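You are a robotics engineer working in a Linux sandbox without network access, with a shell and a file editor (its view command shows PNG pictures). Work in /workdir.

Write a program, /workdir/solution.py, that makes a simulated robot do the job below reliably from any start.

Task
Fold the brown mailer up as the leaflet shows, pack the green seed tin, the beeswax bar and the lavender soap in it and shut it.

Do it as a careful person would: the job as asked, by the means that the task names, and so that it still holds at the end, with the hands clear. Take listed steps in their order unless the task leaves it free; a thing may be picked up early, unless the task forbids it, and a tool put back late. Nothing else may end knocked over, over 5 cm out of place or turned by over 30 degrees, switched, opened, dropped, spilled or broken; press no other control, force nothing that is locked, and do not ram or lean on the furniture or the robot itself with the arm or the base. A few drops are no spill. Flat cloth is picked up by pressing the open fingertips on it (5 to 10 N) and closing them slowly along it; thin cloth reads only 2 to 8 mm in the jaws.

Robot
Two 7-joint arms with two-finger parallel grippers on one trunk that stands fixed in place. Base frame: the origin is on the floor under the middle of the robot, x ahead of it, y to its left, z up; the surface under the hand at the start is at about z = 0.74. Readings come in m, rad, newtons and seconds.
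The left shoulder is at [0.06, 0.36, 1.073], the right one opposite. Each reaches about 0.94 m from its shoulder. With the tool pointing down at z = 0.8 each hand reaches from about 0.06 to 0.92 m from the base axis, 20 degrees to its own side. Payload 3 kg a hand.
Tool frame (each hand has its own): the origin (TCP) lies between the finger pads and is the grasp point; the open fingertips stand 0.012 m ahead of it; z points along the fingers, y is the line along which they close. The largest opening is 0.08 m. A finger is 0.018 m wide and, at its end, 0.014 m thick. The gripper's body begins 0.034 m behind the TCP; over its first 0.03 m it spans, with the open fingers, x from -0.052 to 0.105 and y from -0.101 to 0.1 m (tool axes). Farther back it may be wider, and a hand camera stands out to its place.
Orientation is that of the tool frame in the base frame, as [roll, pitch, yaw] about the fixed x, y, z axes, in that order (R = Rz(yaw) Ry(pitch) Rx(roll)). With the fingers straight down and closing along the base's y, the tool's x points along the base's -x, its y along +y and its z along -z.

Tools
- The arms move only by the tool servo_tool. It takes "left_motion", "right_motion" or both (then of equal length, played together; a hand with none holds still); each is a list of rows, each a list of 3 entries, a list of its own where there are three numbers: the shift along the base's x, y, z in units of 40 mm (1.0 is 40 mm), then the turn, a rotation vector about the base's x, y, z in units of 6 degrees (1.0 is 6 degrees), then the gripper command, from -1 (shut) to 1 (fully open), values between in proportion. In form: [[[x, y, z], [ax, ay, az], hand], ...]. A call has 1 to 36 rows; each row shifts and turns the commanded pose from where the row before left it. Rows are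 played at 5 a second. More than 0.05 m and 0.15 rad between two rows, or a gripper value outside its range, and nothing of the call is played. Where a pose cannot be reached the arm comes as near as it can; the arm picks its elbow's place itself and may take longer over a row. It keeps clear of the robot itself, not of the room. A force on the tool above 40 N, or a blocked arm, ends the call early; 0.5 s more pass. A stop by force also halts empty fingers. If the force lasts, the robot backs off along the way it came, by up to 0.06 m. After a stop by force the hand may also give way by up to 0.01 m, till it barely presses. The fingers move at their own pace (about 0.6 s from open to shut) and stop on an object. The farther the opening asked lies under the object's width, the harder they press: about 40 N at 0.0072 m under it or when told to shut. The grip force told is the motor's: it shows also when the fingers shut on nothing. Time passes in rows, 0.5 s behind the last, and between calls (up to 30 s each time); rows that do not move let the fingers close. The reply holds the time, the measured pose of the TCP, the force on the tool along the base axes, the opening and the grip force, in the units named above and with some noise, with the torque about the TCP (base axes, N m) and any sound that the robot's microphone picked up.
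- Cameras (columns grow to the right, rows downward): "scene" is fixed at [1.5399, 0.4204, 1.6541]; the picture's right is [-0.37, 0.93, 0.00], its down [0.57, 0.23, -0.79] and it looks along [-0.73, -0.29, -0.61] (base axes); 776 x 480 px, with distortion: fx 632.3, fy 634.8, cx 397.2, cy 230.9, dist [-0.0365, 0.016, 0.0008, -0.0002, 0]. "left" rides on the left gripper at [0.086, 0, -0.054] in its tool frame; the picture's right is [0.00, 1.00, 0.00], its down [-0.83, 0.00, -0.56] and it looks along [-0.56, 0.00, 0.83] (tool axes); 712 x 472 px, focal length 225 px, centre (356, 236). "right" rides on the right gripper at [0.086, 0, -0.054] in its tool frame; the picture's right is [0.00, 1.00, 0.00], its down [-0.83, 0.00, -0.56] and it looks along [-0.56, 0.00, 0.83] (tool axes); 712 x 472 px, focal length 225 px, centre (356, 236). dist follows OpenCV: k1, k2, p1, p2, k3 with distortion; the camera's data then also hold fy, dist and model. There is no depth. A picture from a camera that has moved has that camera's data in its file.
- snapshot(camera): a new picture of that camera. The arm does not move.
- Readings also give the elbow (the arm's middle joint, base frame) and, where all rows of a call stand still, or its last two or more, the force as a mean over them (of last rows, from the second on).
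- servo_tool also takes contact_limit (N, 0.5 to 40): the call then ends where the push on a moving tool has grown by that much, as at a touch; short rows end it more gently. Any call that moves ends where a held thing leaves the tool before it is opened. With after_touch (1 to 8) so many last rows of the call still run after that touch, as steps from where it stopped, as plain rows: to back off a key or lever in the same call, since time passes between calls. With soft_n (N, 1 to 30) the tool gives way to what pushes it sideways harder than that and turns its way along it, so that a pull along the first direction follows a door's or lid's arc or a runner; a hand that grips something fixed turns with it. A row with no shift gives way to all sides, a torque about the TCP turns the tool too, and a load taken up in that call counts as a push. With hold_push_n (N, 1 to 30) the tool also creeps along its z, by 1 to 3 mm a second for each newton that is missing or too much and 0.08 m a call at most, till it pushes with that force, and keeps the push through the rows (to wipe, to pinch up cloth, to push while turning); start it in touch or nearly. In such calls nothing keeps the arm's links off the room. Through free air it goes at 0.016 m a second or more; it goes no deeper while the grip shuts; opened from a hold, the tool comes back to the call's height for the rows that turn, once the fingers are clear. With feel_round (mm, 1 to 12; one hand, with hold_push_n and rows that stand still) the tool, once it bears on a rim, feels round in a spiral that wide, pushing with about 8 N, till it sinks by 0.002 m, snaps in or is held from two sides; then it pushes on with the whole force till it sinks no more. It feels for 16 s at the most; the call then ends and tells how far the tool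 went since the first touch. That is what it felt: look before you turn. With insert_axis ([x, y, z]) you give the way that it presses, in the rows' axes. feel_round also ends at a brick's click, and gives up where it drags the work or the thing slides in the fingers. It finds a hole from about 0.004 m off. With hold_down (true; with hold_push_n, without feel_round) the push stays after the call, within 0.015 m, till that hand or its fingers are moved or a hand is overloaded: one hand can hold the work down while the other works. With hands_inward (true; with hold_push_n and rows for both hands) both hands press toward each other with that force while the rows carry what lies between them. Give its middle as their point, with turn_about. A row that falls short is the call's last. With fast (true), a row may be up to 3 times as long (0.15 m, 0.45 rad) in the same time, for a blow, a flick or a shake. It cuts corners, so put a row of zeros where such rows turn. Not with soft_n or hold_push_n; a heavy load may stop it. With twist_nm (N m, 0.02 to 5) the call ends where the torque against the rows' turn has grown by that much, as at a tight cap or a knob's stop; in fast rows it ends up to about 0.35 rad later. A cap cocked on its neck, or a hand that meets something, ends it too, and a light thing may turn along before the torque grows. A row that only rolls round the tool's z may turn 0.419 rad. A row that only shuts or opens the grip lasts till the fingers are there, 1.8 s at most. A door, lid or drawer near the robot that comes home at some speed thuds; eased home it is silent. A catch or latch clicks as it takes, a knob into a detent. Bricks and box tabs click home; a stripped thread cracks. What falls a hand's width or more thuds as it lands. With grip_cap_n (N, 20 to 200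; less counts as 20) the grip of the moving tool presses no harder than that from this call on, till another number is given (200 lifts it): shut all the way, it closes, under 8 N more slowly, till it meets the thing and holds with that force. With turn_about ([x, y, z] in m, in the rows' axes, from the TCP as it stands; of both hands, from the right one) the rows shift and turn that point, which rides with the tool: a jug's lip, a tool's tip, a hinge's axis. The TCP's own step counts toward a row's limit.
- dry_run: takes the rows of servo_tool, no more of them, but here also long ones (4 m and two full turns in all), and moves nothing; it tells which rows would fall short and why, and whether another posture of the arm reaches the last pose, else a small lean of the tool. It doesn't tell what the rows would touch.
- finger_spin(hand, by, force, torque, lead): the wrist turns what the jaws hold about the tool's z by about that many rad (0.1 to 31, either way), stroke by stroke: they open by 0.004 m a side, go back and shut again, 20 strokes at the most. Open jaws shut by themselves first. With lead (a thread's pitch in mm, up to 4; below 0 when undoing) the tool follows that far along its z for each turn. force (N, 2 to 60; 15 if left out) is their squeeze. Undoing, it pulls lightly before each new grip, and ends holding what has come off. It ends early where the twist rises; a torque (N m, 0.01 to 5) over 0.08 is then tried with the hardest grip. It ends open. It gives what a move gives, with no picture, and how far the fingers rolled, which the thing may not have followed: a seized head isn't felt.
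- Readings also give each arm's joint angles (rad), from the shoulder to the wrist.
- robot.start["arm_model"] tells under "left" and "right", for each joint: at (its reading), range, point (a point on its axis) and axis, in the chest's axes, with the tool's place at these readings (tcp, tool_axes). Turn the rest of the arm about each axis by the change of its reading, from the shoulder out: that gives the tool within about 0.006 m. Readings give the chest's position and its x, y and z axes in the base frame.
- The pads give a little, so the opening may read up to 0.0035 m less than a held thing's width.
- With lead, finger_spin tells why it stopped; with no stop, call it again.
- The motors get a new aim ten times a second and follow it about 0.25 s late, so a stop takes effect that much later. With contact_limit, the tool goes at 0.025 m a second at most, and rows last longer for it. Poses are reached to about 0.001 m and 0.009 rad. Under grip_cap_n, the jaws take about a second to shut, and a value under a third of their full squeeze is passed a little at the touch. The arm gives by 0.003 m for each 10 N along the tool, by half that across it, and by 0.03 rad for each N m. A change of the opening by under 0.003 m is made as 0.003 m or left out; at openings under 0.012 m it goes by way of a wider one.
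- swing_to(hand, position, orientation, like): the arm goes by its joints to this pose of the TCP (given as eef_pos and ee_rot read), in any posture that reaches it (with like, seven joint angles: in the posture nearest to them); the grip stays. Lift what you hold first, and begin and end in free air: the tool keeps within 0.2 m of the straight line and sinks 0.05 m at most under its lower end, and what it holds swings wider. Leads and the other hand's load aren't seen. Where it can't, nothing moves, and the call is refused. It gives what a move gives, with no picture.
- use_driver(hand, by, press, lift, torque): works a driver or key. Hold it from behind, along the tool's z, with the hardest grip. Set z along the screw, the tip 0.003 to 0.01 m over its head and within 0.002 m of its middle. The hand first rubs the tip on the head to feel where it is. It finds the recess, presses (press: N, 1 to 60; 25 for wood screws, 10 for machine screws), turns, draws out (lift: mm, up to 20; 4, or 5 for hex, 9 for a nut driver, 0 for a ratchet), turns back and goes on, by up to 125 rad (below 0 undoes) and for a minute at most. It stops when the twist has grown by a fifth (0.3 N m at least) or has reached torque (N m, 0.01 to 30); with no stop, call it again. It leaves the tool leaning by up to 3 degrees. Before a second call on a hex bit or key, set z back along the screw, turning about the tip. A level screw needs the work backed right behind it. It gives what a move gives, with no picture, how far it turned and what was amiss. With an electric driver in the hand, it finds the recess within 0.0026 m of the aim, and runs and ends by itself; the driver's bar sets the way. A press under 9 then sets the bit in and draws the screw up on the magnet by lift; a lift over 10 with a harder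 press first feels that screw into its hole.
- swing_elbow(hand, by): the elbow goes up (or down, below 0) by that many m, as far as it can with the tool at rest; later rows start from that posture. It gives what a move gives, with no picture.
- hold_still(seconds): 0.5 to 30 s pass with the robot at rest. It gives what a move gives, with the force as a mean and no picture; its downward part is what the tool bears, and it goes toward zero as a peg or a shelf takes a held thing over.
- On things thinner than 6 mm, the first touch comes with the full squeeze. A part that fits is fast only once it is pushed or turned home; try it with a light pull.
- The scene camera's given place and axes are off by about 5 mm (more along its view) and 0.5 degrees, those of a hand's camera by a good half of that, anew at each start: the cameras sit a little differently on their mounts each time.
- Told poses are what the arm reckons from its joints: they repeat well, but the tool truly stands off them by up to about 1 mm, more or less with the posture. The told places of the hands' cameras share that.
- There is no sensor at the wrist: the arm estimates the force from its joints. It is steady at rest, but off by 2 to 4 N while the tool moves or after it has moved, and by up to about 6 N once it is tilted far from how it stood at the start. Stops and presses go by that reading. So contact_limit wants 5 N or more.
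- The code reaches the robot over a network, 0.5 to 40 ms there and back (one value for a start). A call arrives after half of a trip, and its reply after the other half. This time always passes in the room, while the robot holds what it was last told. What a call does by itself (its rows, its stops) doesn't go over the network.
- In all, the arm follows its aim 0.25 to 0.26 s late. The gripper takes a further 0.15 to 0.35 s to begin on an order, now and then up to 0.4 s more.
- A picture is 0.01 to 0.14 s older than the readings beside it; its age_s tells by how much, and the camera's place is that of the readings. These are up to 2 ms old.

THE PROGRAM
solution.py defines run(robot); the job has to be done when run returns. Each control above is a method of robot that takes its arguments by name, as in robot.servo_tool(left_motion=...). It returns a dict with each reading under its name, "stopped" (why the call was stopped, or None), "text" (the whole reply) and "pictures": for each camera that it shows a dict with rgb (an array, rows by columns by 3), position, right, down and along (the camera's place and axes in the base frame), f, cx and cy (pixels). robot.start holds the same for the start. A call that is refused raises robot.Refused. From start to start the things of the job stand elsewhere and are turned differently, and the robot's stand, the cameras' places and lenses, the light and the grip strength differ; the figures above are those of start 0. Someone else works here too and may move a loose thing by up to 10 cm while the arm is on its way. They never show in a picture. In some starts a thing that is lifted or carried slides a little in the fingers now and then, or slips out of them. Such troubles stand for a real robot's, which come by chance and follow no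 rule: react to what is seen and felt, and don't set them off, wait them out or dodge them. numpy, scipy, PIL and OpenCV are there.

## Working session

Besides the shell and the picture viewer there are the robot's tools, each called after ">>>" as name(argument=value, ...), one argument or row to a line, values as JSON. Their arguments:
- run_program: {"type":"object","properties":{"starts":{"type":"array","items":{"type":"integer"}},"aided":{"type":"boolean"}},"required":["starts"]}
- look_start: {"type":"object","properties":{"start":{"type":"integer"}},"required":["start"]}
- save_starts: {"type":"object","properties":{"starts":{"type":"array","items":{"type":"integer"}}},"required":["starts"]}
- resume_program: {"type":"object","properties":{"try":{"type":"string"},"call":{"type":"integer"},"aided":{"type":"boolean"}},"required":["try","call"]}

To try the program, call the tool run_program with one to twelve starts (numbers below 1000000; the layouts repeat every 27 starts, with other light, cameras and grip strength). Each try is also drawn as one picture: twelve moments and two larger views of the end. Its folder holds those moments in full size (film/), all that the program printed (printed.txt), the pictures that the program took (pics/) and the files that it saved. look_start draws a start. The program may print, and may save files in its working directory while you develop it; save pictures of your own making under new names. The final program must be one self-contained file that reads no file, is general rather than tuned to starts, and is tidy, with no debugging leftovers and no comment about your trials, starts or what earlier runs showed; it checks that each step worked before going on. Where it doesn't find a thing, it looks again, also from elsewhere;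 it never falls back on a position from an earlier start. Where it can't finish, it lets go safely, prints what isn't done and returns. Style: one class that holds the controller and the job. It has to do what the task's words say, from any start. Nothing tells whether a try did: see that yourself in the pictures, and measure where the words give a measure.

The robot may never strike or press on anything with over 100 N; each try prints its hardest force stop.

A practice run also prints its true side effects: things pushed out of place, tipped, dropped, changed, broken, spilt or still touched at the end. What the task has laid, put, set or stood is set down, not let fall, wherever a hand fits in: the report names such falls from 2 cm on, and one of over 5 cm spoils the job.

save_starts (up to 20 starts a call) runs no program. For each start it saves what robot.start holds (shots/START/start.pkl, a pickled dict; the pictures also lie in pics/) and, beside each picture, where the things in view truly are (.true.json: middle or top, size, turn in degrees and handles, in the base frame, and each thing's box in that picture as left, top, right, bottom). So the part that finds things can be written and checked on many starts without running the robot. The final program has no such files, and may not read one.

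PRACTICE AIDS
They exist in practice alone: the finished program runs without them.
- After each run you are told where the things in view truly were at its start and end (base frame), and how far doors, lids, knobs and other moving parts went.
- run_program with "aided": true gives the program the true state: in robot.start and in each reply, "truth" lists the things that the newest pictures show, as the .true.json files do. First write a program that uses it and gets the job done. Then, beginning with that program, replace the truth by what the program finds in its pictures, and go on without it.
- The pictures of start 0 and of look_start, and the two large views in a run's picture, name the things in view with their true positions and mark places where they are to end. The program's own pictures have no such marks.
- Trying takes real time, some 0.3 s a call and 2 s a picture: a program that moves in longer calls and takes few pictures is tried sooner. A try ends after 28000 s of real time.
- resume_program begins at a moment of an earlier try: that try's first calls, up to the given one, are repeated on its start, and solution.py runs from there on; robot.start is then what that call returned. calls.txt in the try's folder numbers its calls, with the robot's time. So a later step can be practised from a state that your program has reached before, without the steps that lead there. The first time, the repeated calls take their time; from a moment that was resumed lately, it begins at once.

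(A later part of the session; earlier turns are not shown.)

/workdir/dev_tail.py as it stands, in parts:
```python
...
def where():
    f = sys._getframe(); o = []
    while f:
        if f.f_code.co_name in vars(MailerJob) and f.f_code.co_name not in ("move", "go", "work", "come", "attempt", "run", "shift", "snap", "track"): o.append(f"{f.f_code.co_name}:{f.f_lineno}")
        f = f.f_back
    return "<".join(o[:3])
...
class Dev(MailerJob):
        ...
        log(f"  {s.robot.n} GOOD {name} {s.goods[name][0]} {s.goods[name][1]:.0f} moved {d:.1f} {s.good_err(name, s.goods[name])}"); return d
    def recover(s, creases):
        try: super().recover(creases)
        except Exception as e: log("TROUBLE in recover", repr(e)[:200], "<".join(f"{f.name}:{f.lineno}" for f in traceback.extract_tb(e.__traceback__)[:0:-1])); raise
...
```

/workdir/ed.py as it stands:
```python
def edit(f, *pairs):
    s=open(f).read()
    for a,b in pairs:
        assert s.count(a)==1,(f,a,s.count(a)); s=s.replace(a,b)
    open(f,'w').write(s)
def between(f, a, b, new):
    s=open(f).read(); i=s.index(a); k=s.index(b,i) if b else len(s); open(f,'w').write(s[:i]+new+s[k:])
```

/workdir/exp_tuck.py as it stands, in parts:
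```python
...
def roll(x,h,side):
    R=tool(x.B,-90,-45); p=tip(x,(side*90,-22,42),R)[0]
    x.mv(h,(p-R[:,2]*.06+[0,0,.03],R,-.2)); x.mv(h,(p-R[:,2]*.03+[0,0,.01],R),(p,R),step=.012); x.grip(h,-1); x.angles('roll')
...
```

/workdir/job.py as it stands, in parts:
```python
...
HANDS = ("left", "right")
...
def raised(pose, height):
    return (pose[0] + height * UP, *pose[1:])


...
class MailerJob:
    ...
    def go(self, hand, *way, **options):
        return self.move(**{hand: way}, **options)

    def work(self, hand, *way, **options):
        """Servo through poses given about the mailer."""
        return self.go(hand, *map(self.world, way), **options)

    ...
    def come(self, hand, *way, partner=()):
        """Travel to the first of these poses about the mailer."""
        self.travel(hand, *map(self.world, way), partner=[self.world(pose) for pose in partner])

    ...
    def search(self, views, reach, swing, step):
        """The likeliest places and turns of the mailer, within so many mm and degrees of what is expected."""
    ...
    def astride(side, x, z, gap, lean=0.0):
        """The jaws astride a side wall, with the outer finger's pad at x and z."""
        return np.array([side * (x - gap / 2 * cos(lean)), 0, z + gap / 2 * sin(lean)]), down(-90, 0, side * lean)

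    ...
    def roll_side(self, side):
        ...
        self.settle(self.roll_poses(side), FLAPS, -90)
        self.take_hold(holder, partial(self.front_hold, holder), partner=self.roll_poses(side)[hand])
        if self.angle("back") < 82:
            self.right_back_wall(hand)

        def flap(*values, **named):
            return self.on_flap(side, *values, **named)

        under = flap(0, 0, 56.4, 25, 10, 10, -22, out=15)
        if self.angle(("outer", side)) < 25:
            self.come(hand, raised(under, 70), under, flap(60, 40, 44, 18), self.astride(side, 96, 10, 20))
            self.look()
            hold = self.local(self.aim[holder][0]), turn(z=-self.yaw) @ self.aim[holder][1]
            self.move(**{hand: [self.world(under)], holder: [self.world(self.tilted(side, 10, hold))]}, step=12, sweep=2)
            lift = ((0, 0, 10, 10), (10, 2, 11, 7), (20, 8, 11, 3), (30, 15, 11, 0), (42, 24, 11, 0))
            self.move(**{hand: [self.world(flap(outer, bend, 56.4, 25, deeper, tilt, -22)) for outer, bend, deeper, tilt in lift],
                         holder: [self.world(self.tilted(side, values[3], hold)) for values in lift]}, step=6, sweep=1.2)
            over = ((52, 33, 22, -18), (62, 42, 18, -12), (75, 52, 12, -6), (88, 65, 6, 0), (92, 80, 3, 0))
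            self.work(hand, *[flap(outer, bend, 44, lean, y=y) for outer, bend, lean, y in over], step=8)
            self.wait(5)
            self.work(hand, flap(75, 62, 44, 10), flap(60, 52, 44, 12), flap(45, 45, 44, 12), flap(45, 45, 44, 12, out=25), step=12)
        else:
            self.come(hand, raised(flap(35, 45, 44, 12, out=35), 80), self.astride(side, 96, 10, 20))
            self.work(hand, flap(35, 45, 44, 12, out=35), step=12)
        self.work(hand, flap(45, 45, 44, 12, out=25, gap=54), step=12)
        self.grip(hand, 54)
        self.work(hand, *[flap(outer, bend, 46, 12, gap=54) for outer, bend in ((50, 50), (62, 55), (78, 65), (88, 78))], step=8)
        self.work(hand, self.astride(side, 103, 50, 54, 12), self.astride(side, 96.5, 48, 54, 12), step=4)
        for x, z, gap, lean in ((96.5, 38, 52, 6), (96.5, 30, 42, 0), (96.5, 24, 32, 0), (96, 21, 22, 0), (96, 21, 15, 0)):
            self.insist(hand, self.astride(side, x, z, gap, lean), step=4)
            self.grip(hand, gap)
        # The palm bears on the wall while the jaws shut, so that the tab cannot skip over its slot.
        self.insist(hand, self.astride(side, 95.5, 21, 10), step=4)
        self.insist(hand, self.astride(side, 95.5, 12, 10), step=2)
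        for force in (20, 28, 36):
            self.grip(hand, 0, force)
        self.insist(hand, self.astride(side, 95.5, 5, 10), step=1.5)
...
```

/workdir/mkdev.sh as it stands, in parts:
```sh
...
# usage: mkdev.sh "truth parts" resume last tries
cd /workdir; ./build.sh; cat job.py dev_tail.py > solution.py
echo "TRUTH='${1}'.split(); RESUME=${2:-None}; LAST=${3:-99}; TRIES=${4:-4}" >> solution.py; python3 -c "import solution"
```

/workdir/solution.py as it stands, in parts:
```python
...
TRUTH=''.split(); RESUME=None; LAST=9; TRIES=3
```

```bash
cd /workdir; cp -r src bak/src_085; cat mkdev.sh; cat > /tmp/e1.py <<'EOF'
from ed import edit
edit("src/b_core.py",
('''            snagged = re.search(rf"row (\\d+) \\({self.pressing} hand\\)", stop)
            if not snagged or not retries:
                raise RuntimeError(stop)
            if self.pressing not in ways:
                self.go(self.pressing, aims[self.pressing], step=4, retries=0)
''','''            # A jolt on a hand that only keeps the card in place is no reason to give the move up.
            anchors = [hand for hand in HANDS if hand == self.pressing or hand not in ways and aims[hand][0][2] < 60]
            snagged = re.search(r"row (\\d+) \\((\\w+) hand\\)", stop)
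            if not snagged or snagged[2] not in anchors or not retries:
                raise RuntimeError(stop)
            if snagged[2] not in ways:
                self.go(snagged[2], aims[snagged[2]], step=4, retries=0)
'''))
edit("src/f_fold.py",
('''        under = flap(0, 0, 56.4, 25, 10, 10, -22, out=15)
''','''        def roll(radius, gap):
            self.work(hand, flap(45, 45, 44, 12, out=25, gap=gap), step=12)
            self.grip(hand, gap)
            bends = (50, 50), (62, 55), (78, 65), (88, 78)
            self.work(hand, *[flap(outer, bend, radius, 12, gap=gap) for outer, bend in bends], step=8)

        under = flap(0, 0, 56.4, 25, 10, 10, -22, out=15)
'''),
('''flap(45, 45, 44, 12, out=25), step=12)
        else:
            self.come(hand, raised(flap(35, 45, 44, 12, out=35), 80), self.astride(side, 96, 10, 20))
            self.work(hand, flap(35, 45, 44, 12, out=35), step=12)
        self.work(hand, flap(45, 45, 44, 12, out=25, gap=54), step=12)
        self.grip(hand, 54)
        self.work(hand, *[flap(outer, bend, 46, 12, gap=54) for outer, bend in ((50, 50), (62, 55), (78, 65), (88, 78))], step=8)
''','''flap(45, 45, 44, 12, out=25), step=12)
            roll(46, 54)
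        else:
            # A flap that has been rolled before curls up while it still leans outward: the jaws gather it in from wide open.
            self.come(hand, raised(flap(35, 45, 44, 12, out=35), 80), self.astride(side, 96, 10, 20))
            self.work(hand, flap(35, 45, 44, 12, out=35), step=12)
            roll(38, 78)
            self.work(hand, *[(*self.astride(side, 58 + gap, 61 - gap / 5, gap, 12), gap) for gap in (78, 70, 62, 54)], step=4)
'''))
edit("dev_tail.py",
('''    def recover(s, creases):
''','''    tripped = ()
    def grip(s, hand, gap, force=200):
        super().grip(hand, gap, force)
        stage = (52, 42, 32, 22, 15)[(int(abs(s.robot.start["left_eef_pos"][0]) * 1e4) + 2 * (hand == "left")) % 5]
        if "trip" in TRUTH and "roll_side" in where() and "let_go" not in where() and hand not in s.tripped and gap == stage:
            s.tripped += (hand,); raise RuntimeError(f"tripped at gap {gap}")
    def recover(s, creases):
'''))
EOF
PYTHONPATH=.:$PYTHONPATH python3 /tmp/e1.py; ./build.sh; ./mkdev.sh "trip" None 9 3; head -5 solution.py; grep -n "TRUTH" solution.py | head; awk 'length>132' job.py
```

```text
#!/bin/bash
# usage: mkdev.sh "truth parts" resume last tries
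cd /workdir; ./build.sh; cat job.py dev_tail.py > solution.py
echo "TRUTH='${1}'.split(); RESUME=${2:-None}; LAST=${3:-99}; TRIES=${4:-4}" >> solution.py; python3 -c "import solution"
"""Fold a roll-end mailer from its flat blank, pack three goods in it and shut it.

Lengths are in mm and angles in degrees. World points use the base's x and y, with z counted from the
table. Mailer points lie about the middle of its floor: x along the creases of the front and back
walls, y toward the lid. A pose is the place of the fingertips, the tool's axes and, if given, the
1979:            if "track" in TRUTH: s.state = true
1995:        if "trip" in TRUTH and "roll_side" in where() and "let_go" not in where() and hand not in s.tripped and gap == stage:
2025:TRUTH='trip'.split(); RESUME=None; LAST=9; TRIES=3
```

>>> run_program(
  starts=[0,62,116,66,40],
  aided=true,
)

```text
start 0: the program ran to its end; ended at 949 s after 583 calls; force stops 0; side effects: none; picture: runs/086_start0/film.png
truly, at the start (base frame, m): brown mailer middle [0.638, -0.013, 0.741], turned 174.0 degrees; green seed tin middle [0.896, -0.129, 0.748], turned -173.0 degrees; brown mailer inside top [0.637, -0.017, 0.743], turned 174.0 degrees; beeswax bar middle [0.81, -0.166, 0.748], turned -101.0 degrees; lavender soap middle [0.43, 0.097, 0.749], turned -162.0 degrees; mailer leaflet middle [0.482, -0.362, 0.873], turned 177.0 degrees; brown mailer right front ear middle [0.533, 0.077, 0.741], turned to -0.0 degrees (shut 90.0, open 0.0); brown mailer right wall top middle [0.483, 0.002, 0.741], turned to -0.0 degrees (shut 90.0, open 0.0); brown mailer right outer wall middle [0.516, -0.001, 0.741], turned to -0.0 degrees (shut 90.0, open 0.0); brown mailer right inner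 wall middle [0.452, 0.006, 0.741], turned to -0.0 degrees (shut 90.0, open 0.0); brown mailer front wall middle [0.645, 0.067, 0.741], turned to 0.0 degrees (shut 90.0, open 0.0); brown mailer right lid wing middle [0.519, -0.162, 0.741], turned to 0.0 degrees (shut 90.0, open 0.0); brown mailer tuck flap middle [0.615, -0.246, 0.741], turned to -0.0 degrees (shut 90.0, open 0.0); brown mailer lid middle [0.622, -0.171, 0.741], turned to -0.0 degrees (shut 90.0, open 0.0); brown mailer right back ear middle [0.518, -0.08, 0.741], turned to 0.0 degrees (shut 90.0, open 0.0); brown mailer back wall middle [0.63, -0.093, 0.741], turned to -0.0 degrees (shut 90.0, open 0.0)
truly, at the end (base frame, m): brown mailer middle [0.621, 0.068, 0.741], turned -93.0 degrees; green seed tin middle [0.295, -0.057, 0.748], turned -163.0 degrees; brown mailer inside top [0.625, 0.067, 0.743], turned -93.0 degrees; beeswax bar middle [0.336, -0.139, 0.748], turned -71.0 degrees; lavender soap middle [0.294, 0.111, 0.749], turned -162.0 degrees; brown mailer right inner wall middle [0.615, -0.045, 0.811], turned to 88.0 degrees (shut 90.0, open 0.0); brown mailer right lid wing middle [0.688, -0.039, 0.845], turned to -0.7 degrees (shut 90.0, open 0.0); brown mailer right wall top middle [0.614, -0.064, 0.79], turned to -2.1 degrees (shut 90.0, open 0.0); brown mailer left lid wing middle [0.699, 0.167, 0.846], turned to 0.3 degrees (shut 90.0, open 0.0); brown mailer left wall top middle [0.625, 0.158, 0.8], turned to 90.2 degrees (shut 90.0, open 0.0); brown mailer tuck flap middle [0.724, 0.062, 0.914], turned to -1.1 degrees (shut 90.0, open 0.0); brown mailer right front ear middle [0.586, -0.022, 0.77], turned to 86.1 degrees (shut 90.0, open 0.0); brown mailer right outer wall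 middle [0.615, -0.044, 0.764], turned to 51.8 degrees (shut 90.0, open 0.0); mailer leaflet middle [0.482, -0.362, 0.873], turned 177.0 degrees; brown mailer left outer wall middle [0.625, 0.161, 0.771], turned to 89.5 degrees (shut 90.0, open 0.0); brown mailer left inner wall middle [0.625, 0.154, 0.771], turned to 89.1 degrees (shut 90.0, open 0.0)
truly, parts that move: brown mailer right front ear turns from 90 (shut) to 0 (open) degrees: -0 at the start, -23.6 to 163.8 on the way, 86.1 at the end; brown mailer right wall top turns from 90 (shut) to 0 (open) degrees: -0 at the start, -47.6 to 98.9 on the way, -2.1 at the end; brown mailer right outer wall turns from 90 (shut) to 0 (open) degrees: -0 at the start, -0 to 90.6 on the way, 51.8 at the end; brown mailer right inner wall turns from 90 (shut) to 0 (open) degrees: -0 at the start, -0 to 158.9 on the way, 88 at the end; brown mailer front wall turns from 90 (shut) to 0 (open) degrees: 0 at the start, 0 to 146.6 on the way, 88.4 at the end; brown mailer right lid wing turns from 90 (shut) to 0 (open) degrees: 0 at the start, -0.7 to 0.1 on the way, -0.7 at the end; brown mailer tuck flap turns from 90 (shut) to 0 (open) degrees: -0 at the start, -1.3 to 0.1 on the way, -1.1 at the end; brown mailer lid turns from 90 (shut) to 0 (open) degrees: -0 at the start, -49.3 to 0.7 on the way, -22 at the end
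locking the left wall: tripped at gap 42
locking the right wall: tripped at gap 15
locking the right wall: the right hand is held back
locking the right wall: the right hand is held back
Not done: locking the right wall, folding the right wing, folding the left wing, folding the tuck flap, packing the green seed tin, packing the beeswax bar, packing the lavender soap, shutting the lid

start 62: the program ran to its end; ended at 898 s after 537 calls; force stops 2, the hardest at 58 N; side effects: none; picture: runs/086_start62/film.png
truly, at the start (base frame, m): brown mailer middle [0.523, 0.143, 0.741], turned -135.0 degrees; green seed tin middle [0.845, 0.244, 0.748], turned 173.0 degrees; brown mailer inside top [0.526, 0.14, 0.743], turned -135.0 degrees; beeswax bar middle [0.805, 0.147, 0.748], turned -176.0 degrees; lavender soap middle [0.285, 0.121, 0.749], turned 9.0 degrees; brown mailer tuck flap middle [0.688, -0.024, 0.741], turned to -0.0 degrees (shut 90.0, open 0.0); brown mailer right lid wing middle [0.562, -0.043, 0.741], turned to 0.0 degrees (shut 90.0, open 0.0); brown mailer lid middle [0.635, 0.03, 0.741], turned to -0.0 degrees (shut 90.0, open 0.0); mailer leaflet middle [0.65, -0.26, 0.873], turned 178.0 degrees; brown mailer left front ear middle [0.547, 0.278, 0.741], turned to -0.0 degrees (shut 90.0, open 0.0); brown mailer back wall middle [0.58, 0.086, 0.741], turned to -0.0 degrees (shut 90.0, open 0.0); brown mailer right back ear middle [0.499, 0.008, 0.741], turned to 0.0 degrees (shut 90.0, open 0.0); brown mailer front wall middle [0.467, 0.2, 0.741], turned to 0.0 degrees (shut 90.0, open 0.0); brown mailer left lid wing middle [0.709, 0.102, 0.741], turned to 0.0 degrees (shut 90.0, open 0.0); brown mailer left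 outer wall middle [0.61, 0.229, 0.741], turned to -0.0 degrees (shut 90.0, open 0.0); brown mailer left wall top middle [0.633, 0.252, 0.741], turned to -0.0 degrees (shut 90.0, open 0.0)
truly, at the end (base frame, m): brown mailer middle [0.623, 0.224, 0.741], turned -87.0 degrees; green seed tin middle [0.345, -0.046, 0.748], turned 143.0 degrees; brown mailer inside top [0.627, 0.225, 0.743], turned -87.0 degrees; beeswax bar middle [0.297, 0.03, 0.748], turned -176.0 degrees; lavender soap middle [0.285, 0.121, 0.749], turned 9.0 degrees; brown mailer left lid wing middle [0.689, 0.331, 0.846], turned to 0.2 degrees (shut 90.0, open 0.0); brown mailer right inner wall middle [0.63, 0.107, 0.806], turned to 67.0 degrees (shut 90.0, open 0.0); brown mailer right lid wing middle [0.702, 0.126, 0.845], turned to -1.2 degrees (shut 90.0, open 0.0); brown mailer left wall top middle [0.618, 0.314, 0.799], turned to 91.6 degrees (shut 90.0, open 0.0); brown mailer right wall top middle [0.631, 0.087, 0.784], turned to 29.0 degrees (shut 90.0, open 0.0); brown mailer tuck flap middle [0.726, 0.23, 0.914], turned to -0.9 degrees (shut 90.0, open 0.0); brown mailer right front ear middle [0.599, 0.135, 0.77], turned to 94.6 degrees (shut 90.0, open 0.0); brown mailer left outer wall middle [0.618, 0.318, 0.771], turned to 89.5 degrees (shut 90.0, open 0.0); brown mailer left inner wall middle [0.619, 0.311, 0.771], turned to 87.7 degrees (shut 90.0, open 0.0); brown mailer right outer wall middle [0.63, 0.11, 0.761], turned to 42.0 degrees (shut 90.0, open 0.0); brown mailer lid middle [0.695, 0.228, 0.845], turned to -22.7 degrees (shut 90.0, open 0.0)
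truly, parts that move: brown mailer tuck flap turns from 90 (shut) to 0 (open) degrees: -0 at the start, -1 to -0 on the way, -0.9 at the end; brown mailer right lid wing turns from 90 (shut) to 0 (open) degrees: 0 at the start, -1.3 to 0 on the way, -1.2 at the end; brown mailer lid turns from 90 (shut) to 0 (open) degrees: -0 at the start, -51 to 1 on the way, -22.7 at the end; brown mailer left front ear turns from 90 (shut) to 0 (open) degrees: -0 at the start, -21.6 to 162.1 on the way, 89.4 at the end; brown mailer back wall turns from 90 (shut) to 0 (open) degrees: -0 at the start, -0 to 154.4 on the way, 89.3 at the end; brown mailer right back ear turns from 90 (shut) to 0 (open) degrees: 0 at the start, -52 to 167.4 on the way, 94.3 at the end; brown mailer front wall turns from 90 (shut) to 0 (open) degrees: 0 at the start, 0 to 145.8 on the way, 88.8 at the end; brown mailer left lid wing turns from 90 (shut) to 0 (open) degrees: 0 at the start, 0 to 0.3 on the way, 0.2 at the end
locking the left wall: tripped at gap 42
locking the right wall: tripped at gap 15
locking the right wall: stopped in row 5 (right hand): the force on the tool passed its limit at 58 N (the readings are from after the stop); the commanded pose is now the measured one
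locking the right wall: the right hand is held back
Not done: locking the right wall, folding the right wing, folding the left wing, folding the tuck flap, packing the green seed tin, packing the beeswax bar, packing the lavender soap, shutting the lid

start 116: the program ran to its end; ended at 747 s after 439 calls; force stops 1, the hardest at 44 N; side effects: none; picture: runs/086_start116/film.png
truly, at the start (base frame, m): brown mailer middle [0.523, 0.143, 0.741], turned -135.0 degrees; green seed tin middle [0.846, 0.244, 0.748], turned 173.0 degrees; brown mailer inside top [0.526, 0.14, 0.743], turned -135.0 degrees; beeswax bar middle [0.805, 0.146, 0.748], turned -177.0 degrees; lavender soap middle [0.285, 0.121, 0.749], turned 9.0 degrees; brown mailer right back ear middle [0.499, 0.008, 0.741], turned to 0.0 degrees (shut 90.0, open 0.0); brown mailer right lid wing middle [0.562, -0.043, 0.741], turned to 0.0 degrees (shut 90.0, open 0.0); brown mailer right wall top middle [0.413, 0.034, 0.741], turned to -0.0 degrees (shut 90.0, open 0.0); brown mailer right inner wall middle [0.391, 0.012, 0.741], turned to -0.0 degrees (shut 90.0, open 0.0); brown mailer right outer wall middle [0.436, 0.057, 0.741], turned to -0.0 degrees (shut 90.0, open 0.0); brown mailer back wall middle [0.58, 0.086, 0.741], turned to -0.0 degrees (shut 90.0, open 0.0); mailer leaflet middle [0.65, -0.26, 0.873], turned 178.0 degrees; brown mailer lid middle [0.635, 0.03, 0.741], turned to -0.0 degrees (shut 90.0, open 0.0); brown mailer right front ear middle [0.388, 0.12, 0.741], turned to -0.0 degrees (shut 90.0, open 0.0); brown mailer tuck flap middle [0.688, -0.024, 0.741], turned to -0.0 degrees (shut 90.0, open 0.0); brown mailer left front ear middle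 [0.547, 0.278, 0.741], turned to -0.0 degrees (shut 90.0, open 0.0)
truly, at the end (base frame, m): brown mailer middle [0.618, 0.174, 0.741], turned -99.0 degrees; green seed tin middle [0.34, -0.047, 0.748], turned 143.0 degrees; brown mailer inside top [0.622, 0.173, 0.743], turned -99.0 degrees; beeswax bar middle [0.292, 0.029, 0.748], turned -177.0 degrees; lavender soap middle [0.285, 0.121, 0.749], turned 9.0 degrees; brown mailer right lid wing middle [0.683, 0.059, 0.843], turned to -0.7 degrees (shut 90.0, open 0.0); brown mailer left inner wall middle [0.635, 0.285, 0.814], turned to 63.5 degrees (shut 90.0, open 0.0); brown mailer left wall top middle [0.638, 0.303, 0.79], turned to 18.9 degrees (shut 90.0, open 0.0); brown mailer left lid wing middle [0.715, 0.263, 0.844], turned to 0.4 degrees (shut 90.0, open 0.0); brown mailer tuck flap middle [0.734, 0.155, 0.909], turned to -1.0 degrees (shut 90.0, open 0.0); brown mailer right front ear middle [0.572, 0.093, 0.771], turned to 96.3 degrees (shut 90.0, open 0.0); brown mailer left front ear middle [0.601, 0.268, 0.771], turned to 89.7 degrees (shut 90.0, open 0.0); brown mailer right inner wall middle [0.588, -0.01, 0.742], turned to 0.1 degrees (shut 90.0, open 0.0); brown mailer right back ear middle [0.636, 0.083, 0.772], turned to 97.2 degrees (shut 90.0, open 0.0); brown mailer right wall top middle [0.593, 0.021, 0.742], turned to 0.5 degrees (shut 90.0, open 0.0); brown mailer left outer wall middle [0.635, 0.284, 0.764], turned to 51.7 degrees (shut 90.0, open 0.0)
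truly, parts that move: brown mailer right back ear turns from 90 (shut) to 0 (open) degrees: 0 at the start, -40 to 163.4 on the way, 97.2 at the end; brown mailer right lid wing turns from 90 (shut) to 0 (open) degrees: 0 at the start, -0.7 to 0.1 on the way, -0.7 at the end; brown mailer right wall top turns from 90 (shut) to 0 (open) degrees: -0 at the start, -0 to 0.5 on the way, 0.5 at the end; brown mailer right inner wall turns from 90 (shut) to 0 (open) degrees: -0 at the start, -0 to 0.1 on the way, 0.1 at the end; brown mailer right outer wall turns from 90 (shut) to 0 (open) degrees: -0 at the start, -0 to 9.3 on the way, 0.3 at the end; brown mailer back wall turns from 90 (shut) to 0 (open) degrees: -0 at the start, -0.1 to 151.1 on the way, 82.5 at the end; brown mailer lid turns from 90 (shut) to 0 (open) degrees: -0 at the start, -45.8 to 0.9 on the way, -20.4 at the end; brown mailer right front ear turns from 90 (shut) to 0 (open) degrees: -0 at the start, -19.3 to 163.2 on the way, 96.3 at the end
locking the left wall: tripped at gap 42
locking the left wall: stopped in row 4 (left hand): the force on the tool passed its limit at 44 N (the readings are from after the stop); the commanded pose is now the measured one
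Not done: locking the left wall, locking the right wall, folding the right wing, folding the left wing, folding the tuck flap, packing the green seed tin, packing the beeswax bar, packing the lavender soap, shutting the lid

start 66: the program ran to its end; ended at 901 s after 543 calls; force stops 0; side effects: none; picture: runs/086_start66/film.png
truly, at the start (base frame, m): brown mailer middle [0.65, 0.282, 0.741], turned -72.0 degrees; green seed tin middle [0.644, 0.582, 0.748], turned 119.0 degrees; brown mailer inside top [0.654, 0.283, 0.743], turned -72.0 degrees; beeswax bar middle [0.755, 0.548, 0.748], turned 91.0 degrees; lavender soap middle [0.618, -0.024, 0.749], turned 4.0 degrees; brown mailer left inner wall middle [0.592, 0.459, 0.741], turned to -0.0 degrees (shut 90.0, open 0.0); brown mailer left front ear middle [0.54, 0.364, 0.741], turned to -0.0 degrees (shut 90.0, open 0.0); brown mailer left wall top middle [0.602, 0.429, 0.741], turned to -0.0 degrees (shut 90.0, open 0.0); brown mailer left outer wall middle [0.612, 0.398, 0.741], turned to -0.0 degrees (shut 90.0, open 0.0); brass wing nut middle [0.628, 0.685, 0.764], turned -90.0 degrees; oak stave middle [0.612, 0.767, 0.8], turned -180.0 degrees; brown mailer left back ear middle [0.69, 0.413, 0.741], turned to 0.0 degrees (shut 90.0, open 0.0); brown mailer right front ear middle [0.61, 0.15, 0.741], turned to -0.0 degrees (shut 90.0, open 0.0); brass wing nut middle [0.68, 0.685, 0.764], turned -90.0 degrees; brown mailer front wall middle [0.574, 0.257, 0.741], turned to 0.0 degrees (shut 90.0, open 0.0); black spacer tube middle [0.735, 0.685, 0.802], turned -90.0 degrees
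truly, at the end (base frame, m): brown mailer middle [0.66, 0.193, 0.741], turned -86.0 degrees; green seed tin middle [0.644, 0.582, 0.748], turned 119.0 degrees; brown mailer inside top [0.664, 0.193, 0.743], turned -86.0 degrees; beeswax bar middle [0.755, 0.548, 0.748], turned 91.0 degrees; lavender soap middle [0.784, -0.129, 0.749], turned 4.0 degrees; brown mailer right inner wall middle [0.668, 0.079, 0.81], turned to 88.7 degrees (shut 90.0, open 0.0); brown mailer left lid wing middle [0.725, 0.301, 0.846], turned to 0.6 degrees (shut 90.0, open 0.0); brown mailer left wall top middle [0.653, 0.283, 0.8], turned to 88.2 degrees (shut 90.0, open 0.0); brown mailer right wall top middle [0.669, 0.06, 0.789], turned to -1.6 degrees (shut 90.0, open 0.0); brown mailer right lid wing middle [0.74, 0.095, 0.846], turned to -0.5 degrees (shut 90.0, open 0.0); brown mailer left outer wall middle [0.653, 0.286, 0.771], turned to 89.5 degrees (shut 90.0, open 0.0); brown mailer right front ear middle [0.636, 0.099, 0.77], turned to 84.7 degrees (shut 90.0, open 0.0); brown mailer tuck flap middle [0.762, 0.2, 0.915], turned to -0.5 degrees (shut 90.0, open 0.0); brown mailer left inner wall middle [0.654, 0.279, 0.772], turned to 91.1 degrees (shut 90.0, open 0.0); brown mailer right outer wall middle [0.667, 0.081, 0.764], turned to 49.9 degrees (shut 90.0, open 0.0); brown mailer lid middle [0.732, 0.198, 0.846], turned to -21.0 degrees (shut 90.0, open 0.0)
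truly, parts that move: brown mailer left inner wall turns from 90 (shut) to 0 (open) degrees: -0 at the start, -0.6 to 106.7 on the way, 91.1 at the end; brown mailer left front ear turns from 90 (shut) to 0 (open) degrees: -0 at the start, -21.8 to 164.4 on the way, 89.7 at the end; brown mailer left wall top turns from 90 (shut) to 0 (open) degrees: -0 at the start, -1 to 89 on the way, 88.2 at the end; brown mailer left outer wall turns from 90 (shut) to 0 (open) degrees: -0 at the start, -0 to 90.7 on the way, 89.5 at the end; brown mailer left back ear turns from 90 (shut) to 0 (open) degrees: 0 at the start, -27.8 to 160.3 on the way, 89.4 at the end; brown mailer right front ear turns from 90 (shut) to 0 (open) degrees: -0 at the start, -21.8 to 164.2 on the way, 84.7 at the end; brown mailer front wall turns from 90 (shut) to 0 (open) degrees: 0 at the start, 0 to 145.9 on the way, 88.2 at the end; brown mailer right inner wall turns from 90 (shut) to 0 (open) degrees: -0 at the start, -0 to 154.7 on the way, 88.7 at the end
creasing the back wall: stopped in row 15 (right hand): the held thing left the tool; the commanded pose is now the measured one
locking the left wall: tripped at gap 52
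locking the right wall: tripped at gap 22
locking the right wall: the right hand is held back
locking the right wall: the card clings to the left hand
Not done: locking the right wall, folding the right wing, folding the left wing, folding the tuck flap, packing the green seed tin, packing the beeswax bar, packing the lavender soap, shutting the lid

start 40: the program ran to its end; ended at 875 s after 519 calls; force stops 1, the hardest at 42 N; side effects: none; picture: runs/086_start40/film.png
truly, at the start (base frame, m): brown mailer middle [0.588, 0.027, 0.741], turned -146.0 degrees; green seed tin middle [0.818, 0.054, 0.748], turned -135.0 degrees; brown mailer inside top [0.59, 0.023, 0.743], turned -146.0 degrees; beeswax bar middle [0.87, -0.088, 0.748], turned -5.0 degrees; lavender soap middle [0.343, 0.036, 0.749], turned -20.0 degrees; mailer leaflet middle [0.641, -0.344, 0.873], turned -175.0 degrees; brown mailer right lid wing middle [0.591, -0.164, 0.741], turned to 0.0 degrees (shut 90.0, open 0.0); brown mailer right back ear middle [0.539, -0.102, 0.741], turned to 0.0 degrees (shut 90.0, open 0.0); brown mailer left front ear middle [0.638, 0.155, 0.741], turned to -0.0 degrees (shut 90.0, open 0.0); brown mailer right inner wall middle [0.433, -0.077, 0.741], turned to -0.0 degrees (shut 90.0, open 0.0); brown mailer lid middle [0.677, -0.106, 0.741], turned to -0.0 degrees (shut 90.0, open 0.0); brown mailer right wall top middle [0.459, -0.059, 0.741], turned to -0.0 degrees (shut 90.0, open 0.0); brown mailer tuck flap middle [0.719, -0.169, 0.741], turned to -0.0 degrees (shut 90.0, open 0.0); brown mailer right outer wall middle [0.486, -0.042, 0.741], turned to -0.0 degrees (shut 90.0, open 0.0); brown mailer left inner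 wall middle [0.743, 0.13, 0.741], turned to -0.0 degrees (shut 90.0, open 0.0); brown mailer left wall top middle [0.717, 0.113, 0.741], turned to -0.0 degrees (shut 90.0, open 0.0)
truly, at the end (base frame, m): brown mailer middle [0.621, 0.097, 0.741], turned -93.0 degrees; green seed tin middle [0.372, -0.138, 0.748], turned -146.0 degrees; brown mailer inside top [0.625, 0.096, 0.743], turned -93.0 degrees; beeswax bar middle [0.317, -0.071, 0.748], turned -4.0 degrees; lavender soap middle [0.288, 0.114, 0.749], turned -20.0 degrees; brown mailer right lid wing middle [0.686, -0.01, 0.846], turned to -1.1 degrees (shut 90.0, open 0.0); brown mailer left lid wing middle [0.697, 0.196, 0.846], turned to 0.4 degrees (shut 90.0, open 0.0); brown mailer right wall top middle [0.616, 0.006, 0.8], turned to 90.4 degrees (shut 90.0, open 0.0); brown mailer left wall top middle [0.626, 0.187, 0.8], turned to 87.0 degrees (shut 90.0, open 0.0); brown mailer tuck flap middle [0.719, 0.091, 0.916], turned to -1.0 degrees (shut 90.0, open 0.0); brown mailer right outer wall middle [0.616, 0.003, 0.771], turned to 89.5 degrees (shut 90.0, open 0.0); brown mailer right inner wall middle [0.616, 0.01, 0.771], turned to 88.9 degrees (shut 90.0, open 0.0); brown mailer left outer wall middle [0.626, 0.19, 0.771], turned to 89.5 degrees (shut 90.0, open 0.0); brown mailer left inner wall middle [0.625, 0.183, 0.772], turned to 92.3 degrees (shut 90.0, open 0.0); brown mailer lid middle [0.691, 0.093, 0.846], turned to -20.8 degrees (shut 90.0, open 0.0); mailer leaflet middle [0.641, -0.344, 0.873], turned -175.0 degrees
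truly, parts that move: brown mailer right lid wing turns from 90 (shut) to 0 (open) degrees: 0 at the start, -1.2 to 0.1 on the way, -1.1 at the end; brown mailer right back ear turns from 90 (shut) to 0 (open) degrees: 0 at the start, -41.9 to 164.7 on the way, 89.9 at the end; brown mailer left front ear turns from 90 (shut) to 0 (open) degrees: -0 at the start, -20.1 to 163.2 on the way, 89.5 at the end; brown mailer right inner wall turns from 90 (shut) to 0 (open) degrees: -0 at the start, -0 to 108.1 on the way, 88.9 at the end; brown mailer lid turns from 90 (shut) to 0 (open) degrees: -0 at the start, -46.6 to 1 on the way, -20.8 at the end; brown mailer right wall top turns from 90 (shut) to 0 (open) degrees: -0 at the start, -0 to 98.8 on the way, 90.4 at the end; brown mailer tuck flap turns from 90 (shut) to 0 (open) degrees: -0 at the start, -1 to -0 on the way, -1 at the end; brown mailer right outer wall turns from 90 (shut) to 0 (open) degrees: -0 at the start, -0 to 90.6 on the way, 89.5 at the end
locking the left wall: tripped at gap 15
locking the left wall: stopped in row 4 (left hand): the force on the tool passed its limit at 42 N (the readings are from after the stop); the commanded pose is now the measured one
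locking the right wall: tripped at gap 32
Not done: folding the right wing, folding the left wing, folding the tuck flap, packing the green seed tin, packing the beeswax bar, packing the lavender soap, shutting the lid
```

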